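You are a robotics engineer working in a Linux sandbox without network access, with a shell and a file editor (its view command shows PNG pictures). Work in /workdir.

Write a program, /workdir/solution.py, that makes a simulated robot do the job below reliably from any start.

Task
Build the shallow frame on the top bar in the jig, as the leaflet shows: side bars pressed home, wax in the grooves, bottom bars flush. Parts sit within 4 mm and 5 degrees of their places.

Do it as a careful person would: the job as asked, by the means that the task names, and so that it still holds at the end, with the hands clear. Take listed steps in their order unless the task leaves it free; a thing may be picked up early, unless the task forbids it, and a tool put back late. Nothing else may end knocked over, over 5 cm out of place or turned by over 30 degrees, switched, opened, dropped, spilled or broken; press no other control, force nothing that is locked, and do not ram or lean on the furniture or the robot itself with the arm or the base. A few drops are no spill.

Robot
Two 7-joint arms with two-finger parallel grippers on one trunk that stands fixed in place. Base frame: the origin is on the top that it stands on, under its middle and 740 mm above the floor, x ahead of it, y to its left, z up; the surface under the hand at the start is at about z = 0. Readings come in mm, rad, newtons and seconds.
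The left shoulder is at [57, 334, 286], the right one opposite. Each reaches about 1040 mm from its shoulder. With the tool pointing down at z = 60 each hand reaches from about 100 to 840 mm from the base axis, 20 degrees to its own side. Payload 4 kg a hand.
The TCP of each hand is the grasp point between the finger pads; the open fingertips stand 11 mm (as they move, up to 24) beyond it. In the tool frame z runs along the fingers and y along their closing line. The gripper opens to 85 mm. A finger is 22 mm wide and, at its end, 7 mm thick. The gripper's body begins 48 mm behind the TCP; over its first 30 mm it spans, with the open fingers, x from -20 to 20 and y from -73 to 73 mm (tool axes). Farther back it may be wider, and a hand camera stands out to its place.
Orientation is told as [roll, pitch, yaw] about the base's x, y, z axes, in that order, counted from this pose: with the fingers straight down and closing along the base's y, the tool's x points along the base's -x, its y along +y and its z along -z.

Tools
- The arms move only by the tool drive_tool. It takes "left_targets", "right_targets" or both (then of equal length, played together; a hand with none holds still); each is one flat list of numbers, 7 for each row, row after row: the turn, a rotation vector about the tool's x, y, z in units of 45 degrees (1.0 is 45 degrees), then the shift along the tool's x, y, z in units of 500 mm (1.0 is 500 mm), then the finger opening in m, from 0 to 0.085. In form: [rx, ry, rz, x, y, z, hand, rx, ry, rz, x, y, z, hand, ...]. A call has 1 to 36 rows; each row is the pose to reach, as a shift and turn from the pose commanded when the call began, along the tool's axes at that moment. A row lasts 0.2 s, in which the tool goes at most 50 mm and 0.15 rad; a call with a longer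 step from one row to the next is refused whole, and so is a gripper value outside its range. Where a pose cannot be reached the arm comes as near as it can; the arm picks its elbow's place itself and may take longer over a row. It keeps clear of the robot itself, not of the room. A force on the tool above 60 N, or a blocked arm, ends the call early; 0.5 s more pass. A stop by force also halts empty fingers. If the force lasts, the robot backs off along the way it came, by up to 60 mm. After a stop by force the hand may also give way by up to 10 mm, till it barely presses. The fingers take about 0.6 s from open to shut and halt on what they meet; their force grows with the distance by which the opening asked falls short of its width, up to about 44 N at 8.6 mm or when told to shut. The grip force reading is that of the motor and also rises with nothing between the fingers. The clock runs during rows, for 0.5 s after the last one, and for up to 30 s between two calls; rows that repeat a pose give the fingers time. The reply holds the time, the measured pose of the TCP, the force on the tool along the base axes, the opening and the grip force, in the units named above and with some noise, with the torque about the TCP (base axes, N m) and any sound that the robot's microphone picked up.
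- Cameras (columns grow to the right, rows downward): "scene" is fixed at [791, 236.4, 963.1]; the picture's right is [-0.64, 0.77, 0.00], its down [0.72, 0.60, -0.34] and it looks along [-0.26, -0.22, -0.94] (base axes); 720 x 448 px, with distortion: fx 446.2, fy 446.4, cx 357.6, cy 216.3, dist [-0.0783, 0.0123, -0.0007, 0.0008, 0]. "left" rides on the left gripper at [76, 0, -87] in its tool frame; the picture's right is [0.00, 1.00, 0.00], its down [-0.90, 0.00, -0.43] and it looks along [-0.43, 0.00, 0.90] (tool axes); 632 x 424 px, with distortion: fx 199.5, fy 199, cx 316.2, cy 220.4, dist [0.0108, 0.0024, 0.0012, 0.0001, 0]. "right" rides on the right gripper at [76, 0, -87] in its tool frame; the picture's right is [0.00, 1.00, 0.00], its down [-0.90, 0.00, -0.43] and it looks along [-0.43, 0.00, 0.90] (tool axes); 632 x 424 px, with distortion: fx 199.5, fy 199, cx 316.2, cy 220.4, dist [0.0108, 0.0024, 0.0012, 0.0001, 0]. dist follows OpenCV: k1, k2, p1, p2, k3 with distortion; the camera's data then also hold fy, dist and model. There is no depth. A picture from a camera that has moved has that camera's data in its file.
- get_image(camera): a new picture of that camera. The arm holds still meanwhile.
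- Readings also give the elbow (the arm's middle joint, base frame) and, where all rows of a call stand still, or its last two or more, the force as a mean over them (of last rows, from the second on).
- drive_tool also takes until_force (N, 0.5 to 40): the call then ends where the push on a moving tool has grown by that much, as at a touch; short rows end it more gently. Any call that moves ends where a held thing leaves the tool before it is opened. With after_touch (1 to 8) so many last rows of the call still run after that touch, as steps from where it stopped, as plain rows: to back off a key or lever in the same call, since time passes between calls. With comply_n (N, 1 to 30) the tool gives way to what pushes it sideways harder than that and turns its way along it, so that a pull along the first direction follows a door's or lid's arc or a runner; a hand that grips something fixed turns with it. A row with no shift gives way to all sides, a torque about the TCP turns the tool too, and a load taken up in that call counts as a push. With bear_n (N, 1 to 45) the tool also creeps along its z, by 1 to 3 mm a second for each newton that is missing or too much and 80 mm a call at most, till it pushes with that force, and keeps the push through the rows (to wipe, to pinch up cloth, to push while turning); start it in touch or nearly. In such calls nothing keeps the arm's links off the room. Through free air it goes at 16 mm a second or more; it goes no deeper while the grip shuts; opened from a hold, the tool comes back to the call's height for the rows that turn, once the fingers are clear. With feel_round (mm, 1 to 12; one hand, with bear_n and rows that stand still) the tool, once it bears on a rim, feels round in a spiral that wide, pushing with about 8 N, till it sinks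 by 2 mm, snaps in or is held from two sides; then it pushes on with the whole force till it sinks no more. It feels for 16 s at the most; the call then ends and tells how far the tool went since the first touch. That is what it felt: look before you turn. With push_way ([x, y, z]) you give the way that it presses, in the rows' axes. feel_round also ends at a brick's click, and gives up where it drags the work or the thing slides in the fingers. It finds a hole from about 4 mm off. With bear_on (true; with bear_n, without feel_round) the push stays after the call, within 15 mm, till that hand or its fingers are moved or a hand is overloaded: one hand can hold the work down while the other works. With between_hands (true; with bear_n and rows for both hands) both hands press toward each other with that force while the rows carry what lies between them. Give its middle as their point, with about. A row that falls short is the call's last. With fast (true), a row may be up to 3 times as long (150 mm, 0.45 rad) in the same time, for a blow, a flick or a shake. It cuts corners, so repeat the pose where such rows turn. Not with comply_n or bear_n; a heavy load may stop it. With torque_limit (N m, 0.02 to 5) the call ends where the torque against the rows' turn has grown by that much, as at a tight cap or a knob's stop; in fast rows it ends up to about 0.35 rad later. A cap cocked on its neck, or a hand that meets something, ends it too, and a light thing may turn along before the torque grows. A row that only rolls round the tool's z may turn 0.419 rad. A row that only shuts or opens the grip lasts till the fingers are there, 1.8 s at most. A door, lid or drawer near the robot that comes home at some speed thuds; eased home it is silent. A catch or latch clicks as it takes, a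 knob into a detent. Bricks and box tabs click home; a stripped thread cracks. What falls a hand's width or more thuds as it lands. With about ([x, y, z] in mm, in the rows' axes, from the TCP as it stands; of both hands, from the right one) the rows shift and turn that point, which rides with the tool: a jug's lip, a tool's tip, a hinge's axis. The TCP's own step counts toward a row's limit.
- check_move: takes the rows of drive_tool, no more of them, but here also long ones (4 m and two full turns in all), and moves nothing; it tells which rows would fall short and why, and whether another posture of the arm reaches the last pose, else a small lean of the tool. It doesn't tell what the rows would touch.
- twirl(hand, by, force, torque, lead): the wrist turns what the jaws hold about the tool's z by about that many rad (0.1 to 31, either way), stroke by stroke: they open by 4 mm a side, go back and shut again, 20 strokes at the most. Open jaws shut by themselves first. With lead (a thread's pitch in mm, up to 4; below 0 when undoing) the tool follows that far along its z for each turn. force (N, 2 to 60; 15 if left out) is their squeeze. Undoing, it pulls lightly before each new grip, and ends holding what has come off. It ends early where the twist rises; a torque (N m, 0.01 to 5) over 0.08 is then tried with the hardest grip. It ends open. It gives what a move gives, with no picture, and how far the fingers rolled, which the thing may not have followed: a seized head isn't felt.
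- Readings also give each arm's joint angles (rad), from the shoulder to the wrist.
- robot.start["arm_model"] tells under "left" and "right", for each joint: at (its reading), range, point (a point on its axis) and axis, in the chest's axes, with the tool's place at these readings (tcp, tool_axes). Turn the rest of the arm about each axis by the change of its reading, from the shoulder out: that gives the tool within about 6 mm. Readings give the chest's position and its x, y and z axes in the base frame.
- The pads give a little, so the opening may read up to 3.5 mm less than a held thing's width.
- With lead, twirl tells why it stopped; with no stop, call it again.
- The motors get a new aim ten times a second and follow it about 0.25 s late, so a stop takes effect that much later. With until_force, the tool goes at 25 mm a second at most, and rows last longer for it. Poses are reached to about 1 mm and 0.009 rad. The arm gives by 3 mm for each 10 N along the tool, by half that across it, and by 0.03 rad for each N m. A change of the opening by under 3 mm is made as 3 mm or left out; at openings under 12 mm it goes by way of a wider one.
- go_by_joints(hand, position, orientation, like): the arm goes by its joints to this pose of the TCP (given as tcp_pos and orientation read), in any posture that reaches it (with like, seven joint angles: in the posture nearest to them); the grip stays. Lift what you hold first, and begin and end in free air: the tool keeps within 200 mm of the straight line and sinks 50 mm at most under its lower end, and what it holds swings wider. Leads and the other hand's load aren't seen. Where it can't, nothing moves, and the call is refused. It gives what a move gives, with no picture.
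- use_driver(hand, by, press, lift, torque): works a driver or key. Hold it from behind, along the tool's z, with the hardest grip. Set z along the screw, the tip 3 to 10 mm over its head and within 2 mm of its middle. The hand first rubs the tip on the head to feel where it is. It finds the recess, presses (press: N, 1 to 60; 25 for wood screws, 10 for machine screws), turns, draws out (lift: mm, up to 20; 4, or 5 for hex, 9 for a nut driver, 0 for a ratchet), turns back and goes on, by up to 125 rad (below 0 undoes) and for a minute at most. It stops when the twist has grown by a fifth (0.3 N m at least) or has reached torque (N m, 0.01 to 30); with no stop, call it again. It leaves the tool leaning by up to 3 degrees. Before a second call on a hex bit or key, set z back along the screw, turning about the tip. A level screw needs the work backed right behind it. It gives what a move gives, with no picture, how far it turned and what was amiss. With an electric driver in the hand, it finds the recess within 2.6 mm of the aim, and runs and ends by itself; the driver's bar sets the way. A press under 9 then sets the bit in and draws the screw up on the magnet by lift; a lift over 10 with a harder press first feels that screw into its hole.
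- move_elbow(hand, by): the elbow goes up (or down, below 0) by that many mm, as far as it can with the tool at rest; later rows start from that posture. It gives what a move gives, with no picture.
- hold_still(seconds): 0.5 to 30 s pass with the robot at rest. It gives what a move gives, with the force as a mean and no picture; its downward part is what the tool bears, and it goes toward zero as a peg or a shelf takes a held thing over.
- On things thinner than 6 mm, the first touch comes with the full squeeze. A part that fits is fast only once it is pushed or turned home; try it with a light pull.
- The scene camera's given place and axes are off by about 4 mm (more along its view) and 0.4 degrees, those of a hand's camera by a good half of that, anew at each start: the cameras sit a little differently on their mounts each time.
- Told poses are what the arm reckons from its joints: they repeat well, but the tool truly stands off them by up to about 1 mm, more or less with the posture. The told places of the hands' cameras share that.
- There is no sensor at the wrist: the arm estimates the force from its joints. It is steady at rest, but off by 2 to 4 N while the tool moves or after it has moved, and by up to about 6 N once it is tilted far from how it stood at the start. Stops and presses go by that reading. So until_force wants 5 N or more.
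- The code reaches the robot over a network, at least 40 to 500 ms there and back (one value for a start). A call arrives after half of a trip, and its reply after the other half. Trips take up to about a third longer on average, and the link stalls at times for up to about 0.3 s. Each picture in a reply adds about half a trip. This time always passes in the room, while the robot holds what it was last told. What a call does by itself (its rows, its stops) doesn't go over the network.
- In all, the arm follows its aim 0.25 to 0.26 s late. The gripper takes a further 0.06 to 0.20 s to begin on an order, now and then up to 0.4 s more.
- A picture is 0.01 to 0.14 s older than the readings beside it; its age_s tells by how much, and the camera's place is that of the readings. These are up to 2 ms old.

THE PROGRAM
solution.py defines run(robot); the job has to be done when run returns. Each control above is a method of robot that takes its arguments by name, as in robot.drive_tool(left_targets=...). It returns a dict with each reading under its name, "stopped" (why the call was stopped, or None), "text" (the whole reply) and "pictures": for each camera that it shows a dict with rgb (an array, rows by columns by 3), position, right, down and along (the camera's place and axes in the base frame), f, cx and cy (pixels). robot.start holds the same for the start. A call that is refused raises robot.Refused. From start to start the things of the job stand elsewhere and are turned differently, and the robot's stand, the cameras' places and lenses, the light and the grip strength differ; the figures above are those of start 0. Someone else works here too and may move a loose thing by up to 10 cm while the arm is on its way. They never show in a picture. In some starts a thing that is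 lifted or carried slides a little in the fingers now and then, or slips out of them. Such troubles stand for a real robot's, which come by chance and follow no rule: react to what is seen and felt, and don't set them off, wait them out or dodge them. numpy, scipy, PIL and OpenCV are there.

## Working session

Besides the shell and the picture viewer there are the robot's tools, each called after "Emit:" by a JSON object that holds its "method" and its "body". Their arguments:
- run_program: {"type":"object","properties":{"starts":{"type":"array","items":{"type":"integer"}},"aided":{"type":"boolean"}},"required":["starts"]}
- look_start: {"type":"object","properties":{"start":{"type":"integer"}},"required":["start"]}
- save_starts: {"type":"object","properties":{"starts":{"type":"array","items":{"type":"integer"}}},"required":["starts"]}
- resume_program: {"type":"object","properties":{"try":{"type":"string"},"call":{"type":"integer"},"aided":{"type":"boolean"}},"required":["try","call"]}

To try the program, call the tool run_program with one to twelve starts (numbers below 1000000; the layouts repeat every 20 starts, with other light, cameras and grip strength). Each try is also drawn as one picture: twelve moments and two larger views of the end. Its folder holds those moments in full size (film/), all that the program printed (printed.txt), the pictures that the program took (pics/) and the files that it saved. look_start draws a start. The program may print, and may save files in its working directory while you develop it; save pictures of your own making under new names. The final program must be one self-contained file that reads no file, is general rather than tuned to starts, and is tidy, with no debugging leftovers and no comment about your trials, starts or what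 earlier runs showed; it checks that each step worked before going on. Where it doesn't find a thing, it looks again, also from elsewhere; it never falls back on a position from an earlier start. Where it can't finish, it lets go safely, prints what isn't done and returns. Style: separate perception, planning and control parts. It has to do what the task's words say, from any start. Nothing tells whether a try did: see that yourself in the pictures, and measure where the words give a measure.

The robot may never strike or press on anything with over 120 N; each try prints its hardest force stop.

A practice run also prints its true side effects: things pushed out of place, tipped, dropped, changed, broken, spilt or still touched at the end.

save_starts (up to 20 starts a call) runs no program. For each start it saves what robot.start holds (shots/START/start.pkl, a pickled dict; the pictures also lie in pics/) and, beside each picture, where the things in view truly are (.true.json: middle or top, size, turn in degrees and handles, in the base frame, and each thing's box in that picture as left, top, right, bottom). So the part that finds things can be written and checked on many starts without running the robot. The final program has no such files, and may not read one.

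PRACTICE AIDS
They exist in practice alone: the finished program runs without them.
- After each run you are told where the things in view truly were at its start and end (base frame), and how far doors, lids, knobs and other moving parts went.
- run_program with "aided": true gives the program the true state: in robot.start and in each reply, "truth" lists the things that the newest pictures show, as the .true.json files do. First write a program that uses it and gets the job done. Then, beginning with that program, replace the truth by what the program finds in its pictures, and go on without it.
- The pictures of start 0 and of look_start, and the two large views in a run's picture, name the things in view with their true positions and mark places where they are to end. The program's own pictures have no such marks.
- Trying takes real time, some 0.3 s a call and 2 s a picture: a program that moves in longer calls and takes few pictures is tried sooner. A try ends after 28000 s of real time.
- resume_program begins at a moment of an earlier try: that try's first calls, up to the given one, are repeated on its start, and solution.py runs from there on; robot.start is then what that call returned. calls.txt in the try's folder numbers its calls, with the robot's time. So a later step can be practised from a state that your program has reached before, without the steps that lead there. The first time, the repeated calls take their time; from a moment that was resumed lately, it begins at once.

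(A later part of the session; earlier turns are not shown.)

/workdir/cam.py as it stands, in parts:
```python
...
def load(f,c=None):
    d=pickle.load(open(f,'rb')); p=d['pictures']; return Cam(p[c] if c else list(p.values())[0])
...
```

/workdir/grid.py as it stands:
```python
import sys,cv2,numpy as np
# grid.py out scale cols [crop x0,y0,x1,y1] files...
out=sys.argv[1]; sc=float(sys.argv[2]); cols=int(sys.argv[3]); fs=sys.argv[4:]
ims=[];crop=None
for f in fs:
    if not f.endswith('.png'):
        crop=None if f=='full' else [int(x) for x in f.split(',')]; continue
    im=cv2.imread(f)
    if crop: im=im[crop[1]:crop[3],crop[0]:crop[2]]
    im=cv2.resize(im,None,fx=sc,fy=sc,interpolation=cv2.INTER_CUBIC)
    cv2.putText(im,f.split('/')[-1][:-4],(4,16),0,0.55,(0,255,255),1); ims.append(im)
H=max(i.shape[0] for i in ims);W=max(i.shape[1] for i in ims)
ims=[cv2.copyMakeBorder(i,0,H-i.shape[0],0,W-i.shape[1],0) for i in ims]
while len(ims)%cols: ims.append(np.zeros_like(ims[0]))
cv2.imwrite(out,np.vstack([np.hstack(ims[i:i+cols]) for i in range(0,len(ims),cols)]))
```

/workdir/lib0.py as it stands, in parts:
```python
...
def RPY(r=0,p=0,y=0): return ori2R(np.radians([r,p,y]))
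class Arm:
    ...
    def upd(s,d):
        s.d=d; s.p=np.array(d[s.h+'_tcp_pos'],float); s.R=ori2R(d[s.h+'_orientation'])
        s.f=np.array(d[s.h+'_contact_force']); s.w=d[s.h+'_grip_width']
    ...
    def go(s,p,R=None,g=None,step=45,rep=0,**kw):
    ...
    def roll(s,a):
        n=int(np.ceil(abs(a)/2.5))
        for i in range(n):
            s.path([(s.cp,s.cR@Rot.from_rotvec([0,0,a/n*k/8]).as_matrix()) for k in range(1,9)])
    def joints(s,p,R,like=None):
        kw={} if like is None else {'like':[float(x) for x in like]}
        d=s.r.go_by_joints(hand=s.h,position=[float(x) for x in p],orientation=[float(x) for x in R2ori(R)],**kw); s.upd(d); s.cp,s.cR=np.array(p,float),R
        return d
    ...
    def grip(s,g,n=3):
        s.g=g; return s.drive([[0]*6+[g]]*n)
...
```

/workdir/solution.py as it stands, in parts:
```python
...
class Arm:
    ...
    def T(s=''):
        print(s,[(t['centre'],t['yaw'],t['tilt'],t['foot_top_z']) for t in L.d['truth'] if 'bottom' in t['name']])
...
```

```bash
mkdir -p /workdir/src && cd /workdir && cat > proto.py <<'E'
class Dropped(Exception): pass
LOG=[]
def parts(d,n): return [t for t in d['truth'] if n in t['name']]
def near(d,n,p): return min(parts(d,n),key=lambda t:np.linalg.norm(np.array(t['centre'])-p))
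class A2(Arm):
    held=None; rel=None; n=0
    def drive(s,rows,**kw):
        d=s.r.drive_tool(**{s.h+'_targets':[float(x) for r in rows for x in r]},**kw); s.upd(d); s.watch(d); return d
    def watch(s,d):
        ex=[l for l in d['text'].split('\n') if not l.startswith(('time:','left_','right_','chest','left joints allow','right joints allow','stops so far')) and 'as much as was asked' not in l and l!='heard: snap']
        if ex: print('   >>',d['time'],' | '.join(ex)[:300])
        if s.held:
            g=s.p+s.R@(s.rel if s.rel is not None else np.zeros(3))
            t=near(d,s.held,g); rel=s.R.T@(np.array(t['centre'])-s.p)
            if s.rel is None: s.rel=rel; s.tilt=t['tilt']
            elif np.linalg.norm(rel-s.rel)>2.5 or (abs(t['tilt']-s.tilt)>1 and 'bottom' not in s.held):
                print('   SLIDE',s.held[:8],d['time'],'tcp',s.p.round(),'rel',s.rel.round(),'->',rel.round(),'tilt',s.tilt,t['tilt'],'w',s.w,'z',t['foot_top_z']); s.rel=rel; s.tilt=t['tilt']
            if s.w<1 or (d['stopped'] and 'left the' in d['stopped']): raise Dropped()
    def pic(s,name,cam=None):
        s.n+=1; return Arm.pic(s,'%02d_%s'%(s.n,name),cam)
    def settle(s,p,R=None):
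        p=np.array(p,float); s.go(p,R)
        for i in range(2):
            e=p-s.p
            if np.abs(e).max()<0.5: break
            s.go(s.cp+e)
    def take(s,name):
        s.grip(0,1); s.held=name; s.rel=None; s.drive([[0]*6+[0]])
    def free(s,g):
        s.held=None; s.grip(g,2)
def press(L,top,dz=3,n=22):
    p0=L.p.copy(); f0=L.f.copy(); c=L.cp.copy(); ff=np.zeros(2); last=0
    for k in range(1,n+1):
        c[2]-=dz; c[:2]+=ff
        d=L.go(c.copy(),rep=1); f=L.f-f0
        e=(L.p-p0)[:2]-0.2*f[:2]
        c[:2]-=0.7*e; ff-=0.3*e
        if 'snap' in d['text']: print('  snap between',round(last,1),round(f[2],1),'dp',(L.p-p0).round(1)); return True
        last=f[2]
        if f[2]>top or d['stopped'] or np.abs((L.p-p0)).max()>4: break
    print('  no snap',f.round(1),(L.p-p0).round(1)); return False
QA=[0.15,0.63,-0.5,1.12,0.28,1.45,2.5]; QB=[-0.14,1.01,-1.46,2.02,1.21,0.82,2.88]
def seat(L,R,goal,tag):
    t=near(L.d,'side',L.p); off=L.p-np.array(t['centre']); off[:2]=0
    p=np.array(goal)+off
    L.go(p+[0,0,60],R); L.pic(tag+'_h60'); L.settle(p+[0,0,24]); L.pic(tag+'_h24')
    d=L.go(L.cp-[0,0,27],until_force=6,step=4); print(tag,'touch',(L.p-p).round(1),bool(d['stopped']))
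    L.held=None
    ok='snap' in d['text'] or press(L,23)
    L.go(L.p*1); L.free(0.05 if tag=='far' else 0.03)
    L.go(L.cp-R[:,2]*45); L.pic(tag+'_done'); L.go(L.cp*[1,1,0]+[0,0,260])
    return ok
def tip_press(L,x,y,th):
    R=RPY(0,-th,0); tip=R@[11 if th else 0,0,24]
    L.go(np.array([x,y,230])-tip,R,g=0.017); L.settle(np.array([x,y,163])-tip)
    d=L.go(L.cp-[0,0,14],until_force=6,step=3)
    if d['stopped']: press(L,50)
    L.go(np.array([x,y,230])-tip)
def run(robot):
    L=A2(robot,'left'); Rt=A2(robot,'right')
    try: job(robot,L,Rt)
    except Dropped:
        print('DROPPED',L.held,L.d['time'],L.p); L.held=None
        robot.hold_still(seconds=1); L.pic('drop'); d=L.pic('drop_s','scene')
        for t in d['truth']: print('  ',t['name'],t['centre'],t['yaw'],t['tilt'])
def job(robot,L,Rt):
    Rt.go([Rt.p[0],Rt.p[1],450],RPY()); Rt.go([330,-300,450])
    L.go([400,70,380],RPY(0,-15,0)); L.pic('over'); L.pic('scene','scene')
    x0,y0,_=parts(L.d,'top bar')[0]['centre']
    L.go([x0+170,y0-30,230],RPY(0,-30,0)); L.pic('vfar')
    L.go([x0-60,y0,230],RPY()); L.pic('vmid')
    L.go([x0-150,y0+40,290],RPY())
    R=RPY(0,-25,-90); L.joints([x0-200,y0+10,270],R,QB); L.go([x0-200,y0-10,230]); L.pic('vnear'); L.pic('s','scene')
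    b=np.array(near(L.d,'side',[x0-235,-35,78])['centre'])+[0,0,60]
    L.go(b-R[:,2]*50,g=0.05); L.pic('pre1'); L.go(b); L.take('side'); L.pic('grip1')
    L.go(b+[0,0,50],step=15); L.go(b+[0,0,150]); R=RPY(0,-25,0); L.go([x0-60,y0+30,300],R); L.pic('carry1')
    L.go([x0+173.5,y0,260])
    if not seat(L,R,[x0+173.5,y0,84],'far'): tip_press(L,x0+173.5,y0,20)
    R=RPY(0,-35,0); L.pic('s','scene'); b=np.array(near(L.d,'side',[x0+235,-35,78])['centre'])+[0,0,65]
    L.go(b+[-60,0,100],R,g=0.03); L.go(b-R[:,2]*50); L.pic('pre2'); L.go(b); L.take('side'); L.pic('grip2')
    L.go(b+[0,0,45],step=15); L.go(b+[-60,0,167]); L.go([450,60,320]); L.pic('carry2')
    L.roll(-np.pi); L.go(L.cp,Rot.from_euler('z',-90,degrees=True).as_matrix()@L.cR); L.roll(-np.pi); R=RPY(0,-35,-90); L.go([x0-173.5,y0,290],R)
    ok=seat(L,R,[x0-173.5,y0,84],'near')
    L.go([450,60,320]); L.roll(np.pi); L.go(L.cp,Rot.from_euler('z',90,degrees=True).as_matrix()@L.cR); L.roll(np.pi)
    L.joints([x0-60,y0+30,300],RPY(),QA)
    if not ok: tip_press(L,x0-173.5,y0,0)
    L.go([x0-130,y0,230],RPY(),g=0.085); L.pic('fnear'); L.go([x0+130,y0,230],RPY(0,-20,0)); L.pic('ffar'); L.pic('s','scene')
    w=np.array(parts(L.d,'wax')[0]['centre'])+[0,0,58]
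    L.go(w+[0,0,100],RPY(),g=0.02); L.go(w+[0,0,40]); L.pic('prew'); L.settle(w); L.take('wax')
    L.go(w+[0,0,40],step=15); L.go(w+[0,0,170]); L.go([x0,y0,298]); L.settle([x0,y0,280]); L.pic('wax_h'); L.pic('wax_hs','scene'); Rt.pic('wax_hr')
    t=parts(L.d,'wax')[0]; print('wax hover',t['centre'],t['tilt'],t['foot_top_z'],L.p)
    L.go(L.cp-[0,0,25],until_force=5,step=4); f0=L.f.copy(); m0=np.array(L.d['left_moment']); log=[]
    for z in [230,205,198,194,190,186,182,178,174,165,155,147]:
        d=L.go(L.cp*[1,1,0]+[0,0,z],until_force=5,step=5); dm=np.array(L.d['left_moment'])-m0
        log.append('%d:%.1f/%.1f/%.2f/%.1f'%(L.p[2],L.p[0]-x0,(L.f-f0)[2],dm[1],(L.f-f0)[0]))
        if d['stopped'] or abs(dm[1])>0.35: L.go(L.cp+[0,0,5]); break
    print('  ',' '.join(log)); L.free(0.012); t=parts(L.d,'wax')[0]; print('wax',t['centre'],t['tilt'],t['foot_top_z'])
    L.go(L.cp*[1,1,0]+[0,0,230],g=0.085); L.pic('wax_done')
    if t['centre'][2]>90: return
    for i,y in enumerate((y0-6,y0+6)):
        L.go([x0-20,y0+90,260],RPY()); L.pic('bars%d'%i); L.pic('s','scene')
        t=min([t for t in parts(L.d,'bottom') if t['centre'][2]<60],key=lambda t:t['centre'][1])
        c=np.array(t['centre']); yaw=(t['yaw']+90)%180-90; lean=12 if c[1]<y0+70 else 0
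        R=RPY(-lean,0,yaw); p=c-R[:,2]*(20.5 if lean else 22)
        L.go(p-R[:,2]*180,R,g=0.018); L.go(p-R[:,2]*40); L.pic('preb%d'%i); L.go(p-R[:,2]*12); t2=near(L.d,'bottom',c)
        if np.linalg.norm(np.array(t2['centre'])-c)>2: print('MOVED',c,t2['centre'])
        d=L.go(p,until_force=6); L.take('bottom'); print('bar',c,t['tilt'],'rel',L.rel.round(1),L.w,bool(d['stopped']))
        L.go(p-R[:,2]*40,step=15); L.go(p-R[:,2]*190); L.go([x0,y,225],RPY()); L.settle([x0,y,190]); L.pic('bar_h%d'%i); L.pic('bar_hs%d'%i,'scene')
        t=near(L.d,'bottom',L.p); print('  hover',t['centre'],t['tilt'],t['foot_top_z'])
        L.go(L.cp*[1,1,0]+[0,0,175.5 if i==0 else 179.5],until_force=5,step=3); L.free(0.014); L.go(L.cp+[0,0,40]); t=near(L.d,'bottom',[x0,y,150]); print('  set',t['centre'],t['tilt'],t['foot_top_z'])
    L.go([x0-130,y0,230],RPY(),g=0.085); L.pic('enear'); L.go([x0+130,y0,230],RPY(0,-20,0)); L.pic('efar'); L.go([x0-60,y0+100,300],RPY())
E
cat lib0.py proto.py > solution.py
```

```text
(no output)
```

Emit:
{"method": "run_program", "body": {"starts": [0,12], "aided": true}}

```text
start 0: the program ran to its end; ended at 184 s after 159 calls; force stops 0; side effects: none; picture: runs/017_start0/film.png
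truly, at the start (base frame, mm): wax foundation sheet middle [580.0, -37.0, 70.0], turned 180.0 degrees; frame bottom bar middle [623.0, 159.0, 4.0], turned 170.0 degrees; frame bottom bar middle [579.0, 78.0, 18.0], turned -177.0 degrees; frame side bar middle [815.0, -35.0, 78.0], turned -90.0 degrees; frame side bar middle [345.0, -35.0, 78.0], turned -90.0 degrees; leaflet middle [491.0, -237.0, 133.0], turned 177.0 degrees; frame top bar middle [580.0, 32.0, 23.0], turned 180.0 degrees
truly, at the end (base frame, mm): wax foundation sheet middle [580.0, 32.0, 88.0], turned 180.0 degrees; frame bottom bar middle [580.0, 38.0, 150.0], turned 180.0 degrees; frame bottom bar middle [581.0, 26.0, 150.0], turned 180.0 degrees; frame side bar middle [406.0, 32.0, 84.0], turned 180.0 degrees; frame side bar middle [753.0, 32.0, 84.0], turned 0.0 degrees; frame top bar middle [580.0, 32.0, 23.0], turned 180.0 degrees; leaflet middle [491.0, -237.0, 133.0], turned 177.0 degrees
far touch [1.  0.1 1.3] True
  snap between 15.6 18.2 dp [ 0.1  0.  -1.3]
   SLIDE side 62.4 tcp [451.  59. 320.] rel [36. -1. 54.] -> [37.  0. 54.] tilt 0 48 w 8.8 z [218.0, 333.0]
   SLIDE side 64.6 tcp [450.  59. 320.] rel [37.  0. 54.] -> [37. -0. 54.] tilt 48 70 w 8.8 z [257.0, 336.0]
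   SLIDE side 70.8 tcp [450.  59. 320.] rel [37. -0. 54.] -> [36.  0. 54.] tilt 70 48 w 8.8 z [218.0, 333.0]
   SLIDE side 73.0 tcp [450.  60. 320.] rel [36.  0. 54.] -> [37. -1. 55.] tilt 48 0 w 8.8 z [185.0, 324.0]
near touch [ 0.3 -0.5  1.6] True
  snap between 12.8 16.5 dp [ 0.3  0.5 -1.2]
wax hover [580.0, 32.0, 222.0] 0 [160.0, 284.0] [579.8  32.4 280.3]
   230:0.1/0.1/-0.12/-1.8 205:0.2/-0.4/-0.14/-1.1 198:-0.2/0.8/0.11/-2.1 194:0.3/-0.3/0.05/-1.5 190:0.0/-1.2/0.00/-0.6 186:-0.1/-0.9/-0.04/0.2 182:-0.1/0.8/0.19/-0.1 178:-0.2/0.4/0.40/1.4
wax [580.0, 32.0, 88.0] 0 [26.0, 150.0]
bar [579.  78.  18.] 0 rel [-0.5 -0.7 19.4] 8.0 False
  hover [581.0, 27.0, 172.0] 1 [167.0, 177.0]
  set [581.0, 26.0, 150.0] 0 [146.0, 154.0]
bar [623. 159.   4.] 0 rel [-0.1 -0.8 22.1] 8.0 False
  hover [580.0, 38.0, 168.0] 0 [164.0, 173.0]
  set [580.0, 38.0, 150.0] 0 [146.0, 154.0]

start 12: the program ran to its end; ended at 164 s after 129 calls; force stops 0; side effects: none; picture: runs/017_start12/film.png
truly, at the start (base frame, mm): wax foundation sheet middle [480.0, -37.0, 70.0], turned 180.0 degrees; frame bottom bar middle [452.0, 164.0, 4.0], turned 171.0 degrees; frame bottom bar middle [480.0, 77.0, 18.0], turned 180.0 degrees; frame side bar middle [715.0, -35.0, 78.0], turned -90.0 degrees; frame side bar middle [245.0, -35.0, 78.0], turned -90.0 degrees; leaflet middle [418.0, -263.0, 133.0], turned 159.0 degrees; frame top bar middle [480.0, 32.0, 23.0], turned 180.0 degrees
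truly, at the end (base frame, mm): wax foundation sheet middle [476.0, 56.0, 93.0], turned -180.0 degrees; frame bottom bar middle [452.0, 164.0, 4.0], turned 171.0 degrees; frame bottom bar middle [480.0, 77.0, 18.0], turned 180.0 degrees; frame side bar middle [336.0, -51.0, 16.0], turned -135.0 degrees; frame side bar middle [593.0, 32.0, 37.0], turned 90.0 degrees; frame top bar middle [480.0, 32.0, 23.0], turned 180.0 degrees; leaflet middle [418.0, -263.0, 133.0], turned 159.0 degrees
   >> 10.0 left hand out of reach, approached as far as the arm can: row 5 (row 5: joint 1 at its end (1 is at the shoulder); short by 43.0 mm and 0.035 rad)
   SHORT [-107.    30.3   65.3] [3.061, -0.852, 1.611, 1.494, 1.257, 1.524, 1.731]
   SHORT [-105.5   29.4   90.6] [2.957, -0.791, 1.358, 1.614, 0.667, 1.686, 1.557]
   SHORT [-98.1  29.8  99.4] [2.697, -0.546, 1.152, 1.648, 0.393, 1.716, 1.593]
   SLIDE side 31.2 tcp [245. -35. 188.] rel [25.  0. 55.] -> [29. -0. 65.] tilt 0 0 w 28.1 z [47.0, 187.0]
   SLIDE side 37.9 tcp [654.  32. 259.] rel [29. -0. 65.] -> [30. -0. 70.] tilt 0 1 w 28.1 z [113.0, 253.0]
   SLIDE side 40.2 tcp [653.  32. 184.] rel [30. -0. 70.] -> [32.  0. 73.] tilt 1 1 w 28.1 z [34.0, 174.0]
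far touch [ 0.4 -0.6 13.3] True
  no snap [-0.5  0.9 24.5] [-0.1  0.1 -0.1]
   SLIDE side 71.0 tcp [714. -35. 188.] rel [37. -0. 53.] -> [41.  0. 60.] tilt 0 1 w 8.8 z [45.0, 185.0]
   SLIDE side 77.1 tcp [450.  60. 320.] rel [41.  0. 60.] -> [41.  0. 63.] tilt 1 47 w 8.8 z [210.0, 326.0]
   SLIDE side 79.5 tcp [450.  60. 320.] rel [41.  0. 63.] -> [42. -0. 64.] tilt 47 68 w 8.8 z [250.0, 334.0]
   SLIDE side 85.3 tcp [450.  60. 320.] rel [42. -0. 64.] -> [42. -0. 64.] tilt 68 46 w 8.8 z [209.0, 326.0]
   SLIDE side 87.6 tcp [450.  60. 320.] rel [42. -0. 64.] -> [42. -1. 63.] tilt 46 2 w 8.8 z [174.0, 314.0]
near touch [-0.3  0.   9.9] True
  no snap [-0.3 -0.9 24.6] [-0.1 -0.3 -0.4]
wax hover [480.0, 32.0, 222.0] 0 [160.0, 284.0] [479.8  32.  280.1]
   229:-0.1/1.0/0.11/0.2 204:-0.5/1.4/0.15/0.4 198:-0.4/1.0/0.00/0.2 194:0.1/1.2/0.00/-0.3 189:-0.2/0.5/-0.10/-1.0 185:-0.1/1.3/-0.06/-1.0 182:-0.1/1.7/0.01/-1.0 178:0.3/1.6/-0.01/-1.5 174:0.6/0.2/0.07/-0.9 165:-0.2/1.6/0.04/-0.4 157:-0.6/2.6/-0.04/-0.3
wax [476.0, 35.0, 97.0] 4 [26.0, 168.0]
```

View /workdir/runs/017_start12/film.png

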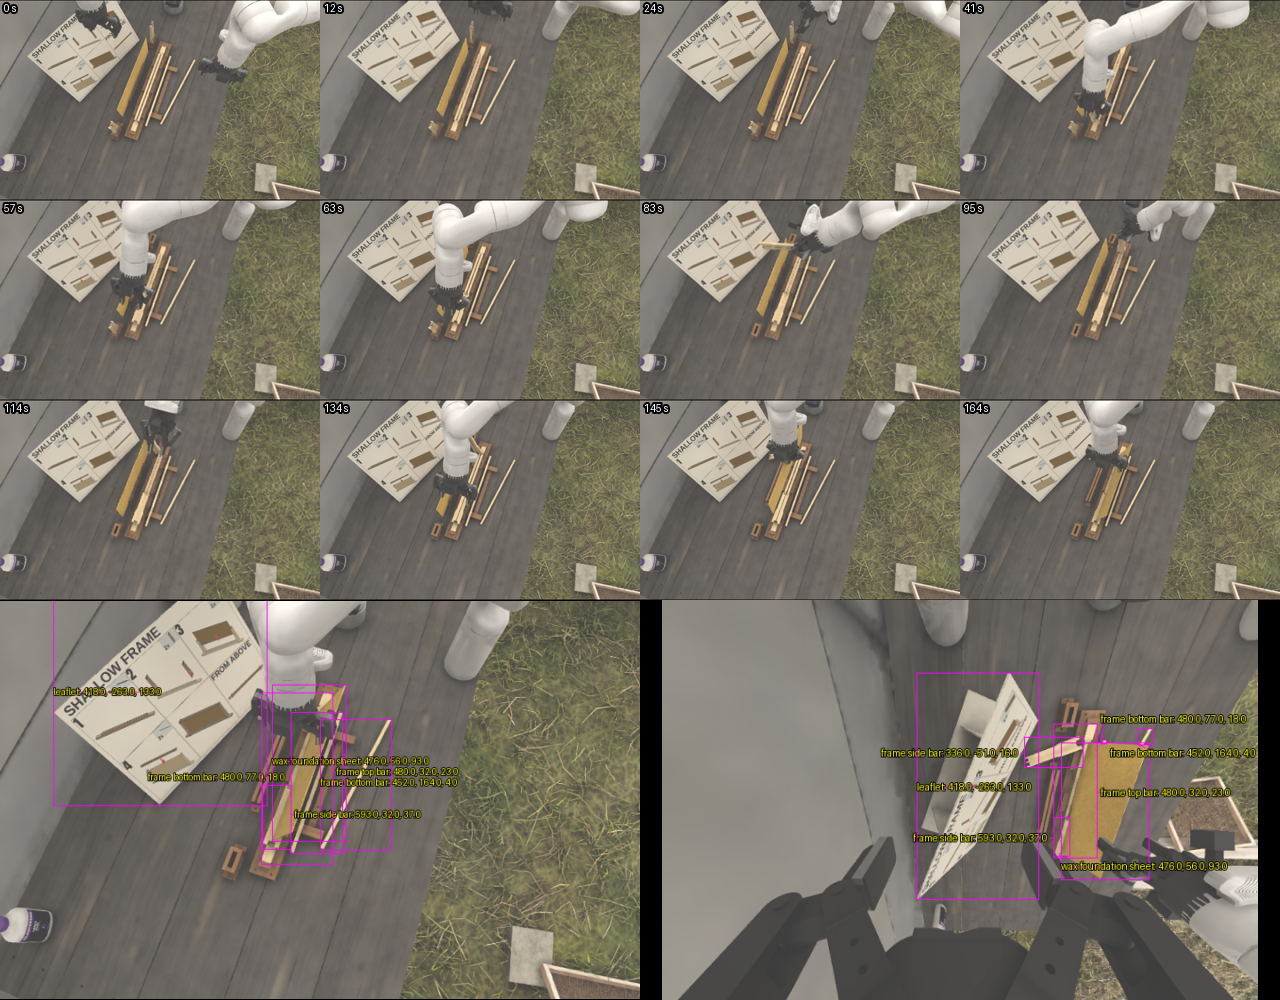

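```bash
cd /workdir && ls runs/017_start12/*.png | xargs -n1 basename | tr '\n' ' '; cd runs/017_start12; python ../../grid.py ../../v/a.png 0.8 3 *grip1.png *carry1.png *far_h60.png *far_h24.png *far_done.png *pre2.png *near_h24.png *near_done.png *fnear.png
```

```text
01_over.png 01_wax_hr.png 02_scene.png 03_vfar.png 04_vmid.png 05_vnear.png 06_s.png 07_pre1.png 08_grip1.png 09_carry1.png 10_far_h60.png 11_far_h24.png 12_far_done.png 13_s.png 14_pre2.png 15_grip2.png 16_carry2.png 17_near_h60.png 18_near_h24.png 19_near_done.png 20_fnear.png 21_ffar.png 22_s.png 23_prew.png 24_wax_h.png 25_wax_hs.png 26_wax_done.png film.png 
```

View /workdir/v/a.png

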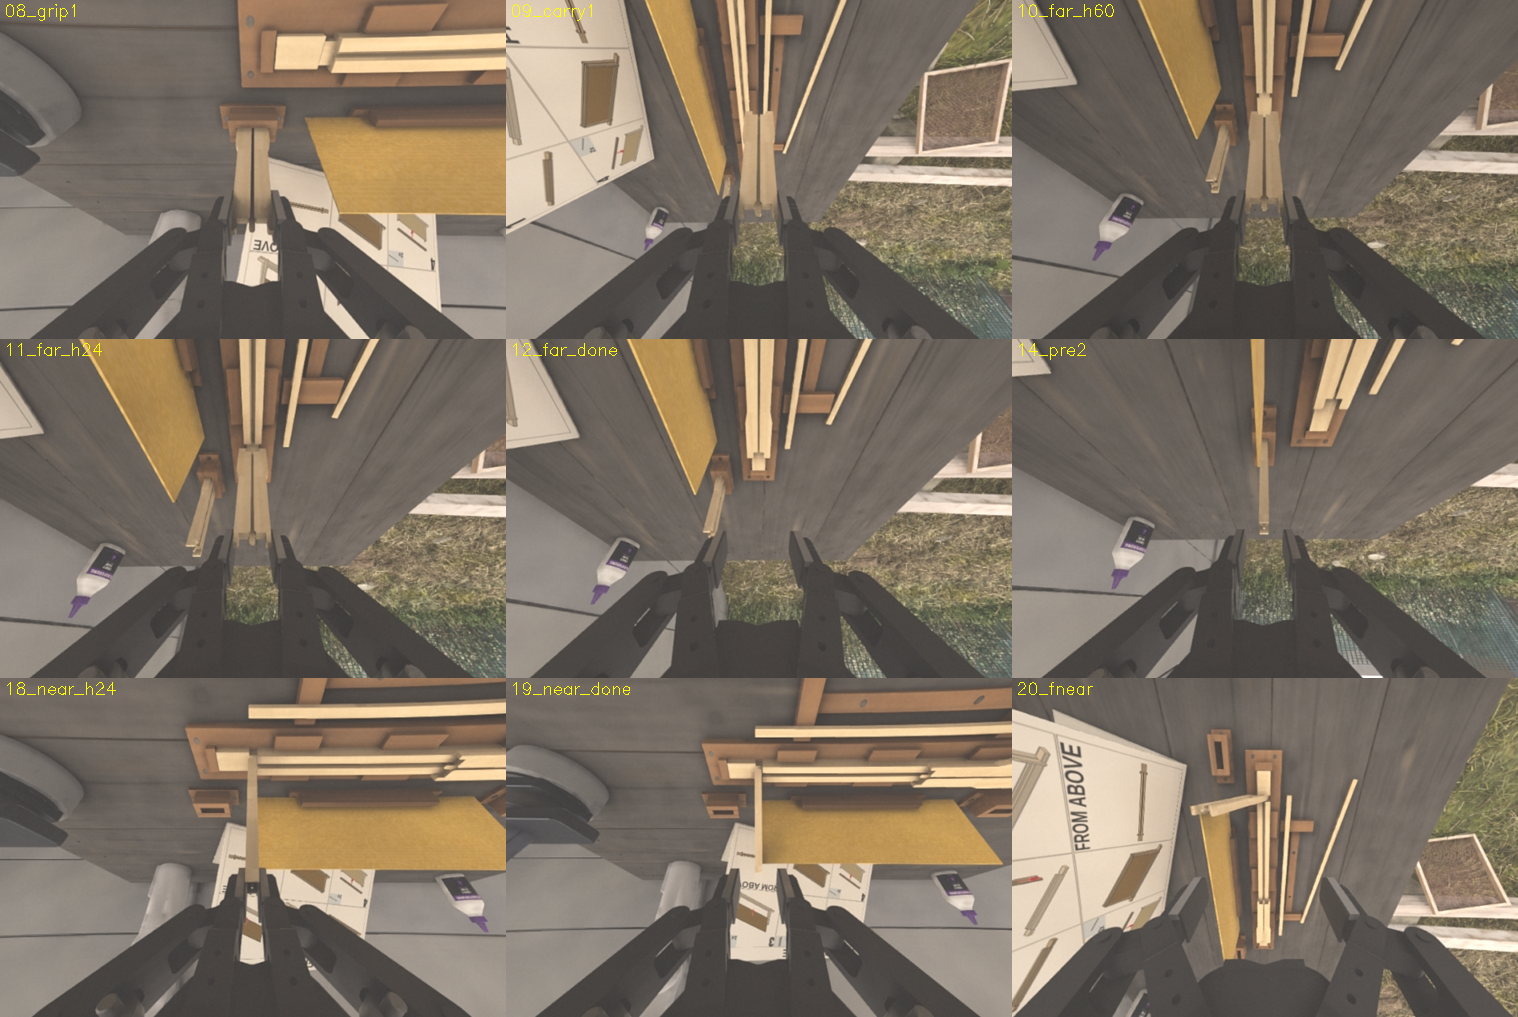

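```bash
cd /workdir && python - <<'E'
import glob,pickle,numpy as np
np.set_printoptions(precision=2,suppress=True,linewidth=160)
for r in ('017_start0','017_start12'):
  for f in sorted(glob.glob('runs/%s/*.pkl'%r)):
    s=pickle.load(open(f,'rb'))['state']
    if '_s.' in f or 'scene' in f or 'hr' in f or 'hs' in f: continue
    print(f.split('/')[-1][:-4].ljust(13),s['time'],np.round(s['left_tcp_pos']).astype(int),np.array(s['left_joint angles']),np.round(s['left_elbow']).astype(int))
d=pickle.load(open('shots/12/start.pkl','rb')); print(d['left_tcp_pos'],d['left_joint angles'],d['chest position'],d['arm_model']['left']['range'])
for i in range(20):
    d=pickle.load(open('shots/%d/start.pkl'%i,'rb')); print(i,d['chest position'],np.array(d['left_joint angles']),np.array(d['right_joint angles']))
E
```

```text
01_over       5.0 [400  70 380] [-0.15  0.37 -1.33  1.5   0.6   1.46  1.95] [202 362 681]
03_vfar       7.8 [750   2 230] [ 0.25  1.02 -0.92  0.87  1.18  1.21  2.15] [406 251 512]
04_vmid       9.8 [521  32 230] [ 0.09  0.87 -1.11  1.2   0.76  1.48  2.06] [377 312 562]
05_vnear      16.0 [380  21 230] [-0.31  1.17 -1.9   1.9   1.13  1.29  3.02] [423 459 456]
07_pre1       18.1 [346 -14 183] [-0.2   1.19 -1.79  2.    1.26  1.18  2.84] [438 418 449]
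08_grip1      21.3 [345 -35 137] [-0.13  1.24 -1.67  2.02  1.38  1.1   2.77] [451 393 429]
09_carry1     28.3 [520  61 300] [-0.1   0.7  -1.41  1.58  1.13  1.38  1.72] [326 368 610]
10_far_h60    32.0 [753  32 204] [ 0.15  1.13 -1.18  0.86  1.34  1.33  2.18] [435 284 472]
11_far_h24    35.6 [754  32 167] [ 0.13  1.17 -1.18  0.91  1.39  1.28  2.13] [443 290 455]
12_far_done   47.0 [735  32 185] [ 0.11  1.12 -1.18  0.98  1.36  1.3   2.09] [435 297 473]
14_pre2       50.6 [786 -35 184] [ 0.29  1.19 -1.09  0.79  1.5   1.2   2.05] [435 228 447]
15_grip2      53.8 [815 -35 143] [ 0.32  1.28 -1.06  0.67  1.51  1.15  2.12] [444 212 412]
16_carry2     59.8 [450  60 321] [-0.11  0.51 -1.48  1.83  1.16  1.31  1.47] [258 364 656]
17_near_h60   75.0 [406  31 209] [-0.33  0.52 -0.93  1.98 -0.24  0.55 -1.84] [250 404 654]
18_near_h24   77.7 [406  31 173] [-0.29  0.59 -0.89  2.03 -0.23  0.44 -1.81] [278 403 638]
19_near_done  85.9 [407  58 187] [-0.39  0.55 -0.92  2.03 -0.26  0.51 -1.75] [257 420 647]
20_fnear      105.0 [450  32 231] [ 0.33  0.55 -0.53  1.45  0.29  1.22  2.25] [269 267 646]
21_ffar       107.1 [710  33 230] [ 0.34  0.87 -0.41  0.88  0.54  1.17  2.42] [363 229 560]
23_prew       109.9 [581 -37 169] [ 0.44  0.95 -0.48  0.88  0.39  1.38  2.33] [371 192 533]
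24_wax_h      119.1 [580  32 280] [ 0.33  0.79 -0.51  0.84  0.35  1.58  2.44] [343 240 584]
26_wax_done   134.4 [580  32 231] [ 0.31  0.81 -0.51  0.97  0.36  1.44  2.41] [350 244 578]
27_bars0      136.6 [560 121 260] [ 0.11  0.65 -0.55  1.18  0.33  1.4   2.52] [312 308 622]
29_preb0      140.8 [578  91  77] [ 0.03  0.87 -0.53  1.45  0.28  0.83  2.53] [381 325 558]
30_bar_h0     153.5 [580  27 191] [ 0.31  0.84 -0.49  1.04  0.37  1.34  2.39] [357 240 570]
32_bars1      159.0 [559 122 260] [ 0.11  0.65 -0.54  1.19  0.32  1.39  2.52] [310 308 624]
34_preb1      162.7 [623 159  66] [ 0.06  0.95 -0.48  1.25  0.45  1.04  2.73] [401 316 532]
35_bar_h1     173.3 [580  38 190] [ 0.29  0.83 -0.5   1.06  0.38  1.33  2.41] [358 248 572]
37_enear      178.8 [450  32 230] [ 0.32  0.56 -0.54  1.45  0.29  1.22  2.25] [270 267 645]
38_efar       181.7 [710  32 230] [ 0.34  0.86 -0.41  0.89  0.55  1.16  2.42] [362 229 561]
01_over       6.6 [400  70 380] [ 2.85 -0.51  1.48  1.55  0.77  1.57  1.8 ] [256 378 655]
03_vfar       10.0 [543  32 295] [ 3.06 -0.85  1.61  1.49  1.26  1.52  1.73] [372 343 568]
04_vmid       12.2 [314  61 321] [ 2.96 -0.79  1.36  1.61  0.67  1.69  1.56] [351 374 586]
05_vnear      23.8 [280  22 230] [-0.34  0.92 -1.86  2.13  1.    1.02  2.83] [368 453 546]
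07_pre1       25.5 [244 -14 184] [-0.14  0.87 -1.67  2.21  1.17  0.84  2.6 ] [371 387 564]
08_grip1      29.3 [245 -34 138] [-0.01  0.9  -1.48  2.24  1.36  0.74  2.46] [385 344 552]
09_carry1     35.8 [420  62 300] [-0.08  0.39 -1.26  1.79  0.85  1.16  1.68] [212 352 678]
10_far_h60    38.9 [653  32 220] [ 0.1   0.87 -1.    1.27  1.13  1.17  1.95] [378 306 561]
11_far_h24    42.0 [654  31 184] [ 0.11  0.91 -0.96  1.32  1.18  1.11  1.89] [387 302 549]
12_far_done   55.2 [635  31 215] [ 0.11  0.84 -0.97  1.34  1.12  1.14  1.9 ] [368 305 571]
14_pre2       65.7 [687 -35 184] [ 0.29  0.95 -0.85  1.23  1.34  1.06  1.74] [388 239 533]
15_grip2      69.2 [715 -35 143] [ 0.3   1.04 -0.81  1.17  1.37  1.    1.75] [406 230 503]
16_carry2     74.5 [450  60 320] [-0.    0.31 -1.15  1.83  0.97  1.08  1.61] [185 340 688]
17_near_h60   90.1 [306  32 220] [-0.31  0.24 -0.89  2.23 -0.68  0.54 -1.55] [149 367 696]
18_near_h24   94.6 [306  32 185] [-0.27  0.36 -0.89  2.29 -0.7   0.37 -1.49] [195 375 682]
19_near_done  103.2 [306  58 206] [-0.41  0.26 -0.91  2.28 -0.72  0.53 -1.43] [151 378 694]
20_fnear      131.0 [350  32 230] [ 0.35  0.41 -0.63  1.7   0.26  1.13  2.09] [215 281 674]
21_ffar       133.2 [611  32 230] [ 0.34  0.66 -0.45  1.3   0.57  1.02  2.22] [303 250 620]
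23_prew       136.5 [480 -37 168] [ 0.44  0.77 -0.54  1.28  0.39  1.19  2.15] [326 213 590]
24_wax_h      144.6 [480  32 280] [ 0.3   0.58 -0.57  1.24  0.31  1.41  2.29] [279 269 640]
26_wax_done   163.7 [480  32 230] [ 0.29  0.62 -0.57  1.35  0.34  1.26  2.27] [292 268 631]
[467.0, 278.5, 270.5] [2.374, -0.864, 1.431, 1.679, 0.852, 1.606, 2.164] [0.0, -0.1, 285.7] [[-3.05433, 3.05433], [-2.19911, 2.19911], [-3.05433, 3.05433], [0.03491, 2.53073], [-3.05433, 3.05433], [-2.04204, 2.04204], [-3.05433, 3.05433]]
0 [0.1, 0.1, 285.7] [-0.71  0.47 -1.54  1.55  0.47  1.57  2.32] [-0.26  0.28 -0.83  1.58  0.21  1.37  2.54]
1 [0.1, -0.1, 286.0] [-0.02  0.23 -0.47  1.68  0.11  1.26  2.67] [ 0.01  0.36 -0.62  1.6   0.22  1.25  2.48]
2 [-0.1, 0.1, 285.6] [-0.1   0.29 -0.68  1.55  0.19  1.36  2.54] [ 0.01  0.37 -0.62  1.6   0.22  1.25  2.47]
3 [-0.0, -0.0, 285.6] [-0.47  0.36 -1.16  1.56  0.33  1.44  2.43] [-0.35  0.35 -1.03  1.51  0.29  1.45  2.45]
4 [-0.1, 0.0, 285.8] [-0.53  0.4  -1.    1.46  0.34  1.47  2.68] [ 0.01  0.39 -0.66  1.59  0.25  1.24  2.43]
5 [0.1, -0.1, 285.6] [-0.    0.29 -0.53  1.66  0.15  1.24  2.58] [ 0.09  0.38 -0.6   1.43  0.21  1.4   2.44]
6 [0.0, 0.0, 285.8] [-0.35  0.49 -0.89  1.52  0.39  1.32  2.56] [-0.04  0.34 -0.7   1.5   0.22  1.38  2.48]
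7 [0.2, 0.1, 285.8] [-0.61  0.49 -1.15  1.55  0.45  1.39  2.57] [ 0.04  0.41 -0.64  1.59  0.26  1.23  2.42]
8 [0.1, 0.1, 286.0] [-0.65  0.51 -1.26  1.48  0.48  1.5   2.54] [-0.34  0.56 -0.88  1.43  0.44  1.35  2.59]
9 [0.1, 0.0, 285.7] [-0.34  0.57 -1.04  1.41  0.48  1.43  2.44] [-0.33  0.54 -0.92  1.53  0.44  1.29  2.5 ]
10 [0.1, -0.0, 285.7] [-0.4   0.38 -0.81  1.5   0.28  1.38  2.72] [-0.01  0.35 -0.7   1.4   0.22  1.47  2.46]
11 [0.1, 0.0, 285.8] [-0.11  0.32 -0.71  1.6   0.21  1.31  2.51] [ 0.04  0.3  -0.56  1.4   0.16  1.49  2.54]
12 [0.0, -0.1, 285.7] [ 2.37 -0.86  1.43  1.68  0.85  1.61  2.16] [-0.05  0.36 -0.71  1.52  0.23  1.35  2.45]
13 [-0.0, 0.1, 285.8] [-0.46  0.43 -1.    1.4   0.36  1.5   2.63] [ 0.01  0.38 -0.68  1.49  0.24  1.35  2.43]
14 [-0.1, 0.1, 286.0] [-0.57  0.64 -1.16  1.42  0.59  1.45  2.56] [ 0.07  0.31 -0.56  1.39  0.16  1.49  2.52]
15 [0.0, -0.2, 285.9] [-0.16  0.27 -0.66  1.71  0.17  1.22  2.6 ] [-0.36  0.48 -0.95  1.43  0.39  1.43  2.56]
16 [0.1, 0.1, 285.8] [-0.1   0.19 -0.54  1.63  0.1   1.35  2.69] [ 0.05  0.37 -0.63  1.49  0.22  1.35  2.45]
17 [0.0, -0.1, 285.8] [-0.52  0.4  -0.97  1.47  0.33  1.45  2.68] [-0.05  0.33 -0.7   1.49  0.21  1.4   2.49]
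18 [-0.2, 0.1, 285.6] [-0.49  0.38 -1.19  1.57  0.35  1.43  2.42] [-0.32  0.56 -0.98  1.47  0.47  1.36  2.46]
19 [-0.1, 0.2, 285.7] [-0.05  0.24 -0.55  1.58  0.13  1.36  2.63] [-0.33  0.27 -0.89  1.57  0.21  1.41  2.57]
```

```bash
cd /workdir && python - <<'E'
s=open('proto.py').read()
a=s.index("def seat("); b=s.index("def tip_press")
s=s[:a]+'''def seat(L,R,goal,tag):
    def foot(): return near(L.d,'side',L.p)['foot_top_z'][0]
    L.go([goal[0],goal[1],L.p[2]-foot()+70],R); L.pic(tag+'_h60')
    L.settle([goal[0],goal[1],L.p[2]-foot()+38]); L.pic(tag+'_h24'); out=[]
    t=near(L.d,'side',L.p); o=(np.array(goal[:2])-t['centre'][:2])*1.5; o[np.abs(o)<1.6]=0
    for dx,dy in [(0,0),(1,0),(-1,0),(0,1),(0,-1),(2,0),(-2,0),(0,2),(0,-2),(3,0),(-3,0),(0,3),(0,-3)]:
        L.settle([goal[0]+dx+o[0],goal[1]+dy+o[1],L.p[2]-foot()+36])
        d=L.go(L.cp-[0,0,25],until_force=6,step=4); out.append(((L.p[:2]-goal[:2]).round(1).tolist(),foot()))
        if foot()<19: break
        L.go(L.cp+[0,0,6])
    else: print(out); raise Dropped()
    print(tag,out); L.pic(tag+'_in')
    L.held=None
    ok='snap' in d['text'] or press(L,23)
    L.go(L.p*1); L.free(0.05 if tag=='far' else 0.03)
    L.go(L.cp-R[:,2]*60); L.pic(tag+'_done'); L.go(L.cp*[1,1,0]+[0,0,260])
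    return ok
'''+s[b:]
s=s.replace("    L.go([400,70,380],RPY(0,-15,0)); L.pic('over')","    L.go([L.p[0],L.p[1],380],RPY()); L.joints([400,100,380],RPY(0,-15,0),[0.1,0.3,-0.7,1.5,0.4,1.4,2.2]); L.pic('over')")
s=s.replace("['centre'])+[0,0,60]","['centre'])+[0,0,40]").replace("['centre'])+[0,0,65]","['centre'])+[0,0,48]").replace("['centre'])+[0,0,58]","['centre'])+[0,0,40]")
s=s.replace("L.go(b-R[:,2]*50,g=0.05)","L.go(b-R[:,2]*70,g=0.05)").replace("L.go(b-R[:,2]*50); L.pic('pre2')","L.go(b-R[:,2]*70); L.pic('pre2')").replace("b+[-60,0,100]","b+[-60,0,120]").replace("b+[-60,0,167]","b+[-60,0,185]").replace("L.go(b+[0,0,150]); R","L.go(b+[0,0,170]); R")
s=s.replace("L.go(w+[0,0,100],RPY(),g=0.02); L.go(w+[0,0,40])","L.go(w+[0,0,120],RPY(),g=0.02); L.go(w+[0,0,60])")
s=s.replace("L.go(w+[0,0,170]); L.go([x0,y0,298]); L.settle([x0,y0,280])","L.go(w+[0,0,180]); L.go([x0,y0,290]); L.settle([x0,y0,L.p[2]-parts(L.d,'wax')[0]['foot_top_z'][0]+161]); zz=L.p[2]-280")
s=s.replace("L.go(L.cp*[1,1,0]+[0,0,z],until_force=5,step=5)","L.go(L.cp*[1,1,0]+[0,0,z+zz],until_force=5,step=5)").replace("(L.p[2],L.p[0]-x0","(L.p[2]-zz-120,L.p[0]-x0")
s=s.replace("[230,205,198,194,190,186,182,178,174,165,155,147]","[220,200,192,184,176,168,158,147]")
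s=s.replace("or (abs(t['tilt']-s.tilt)>1 and 'bottom' not in s.held)","or (abs(t['tilt']-s.tilt)>1 and 'wax' in s.held)")
s=s.replace("'w',s.w,'z',t['foot_top_z']","t['foot_top_z']")
s=s.replace("        L.go(L.cp*[1,1,0]+[0,0,175.5 if i==0 else 179.5]","        L.go(L.cp*[1,1,0]+[0,0,175 if i==0 else 179.5]")
open('proto.py','w').write(s)
E
cat lib0.py proto.py > solution.py
```

```text
(no output)
```

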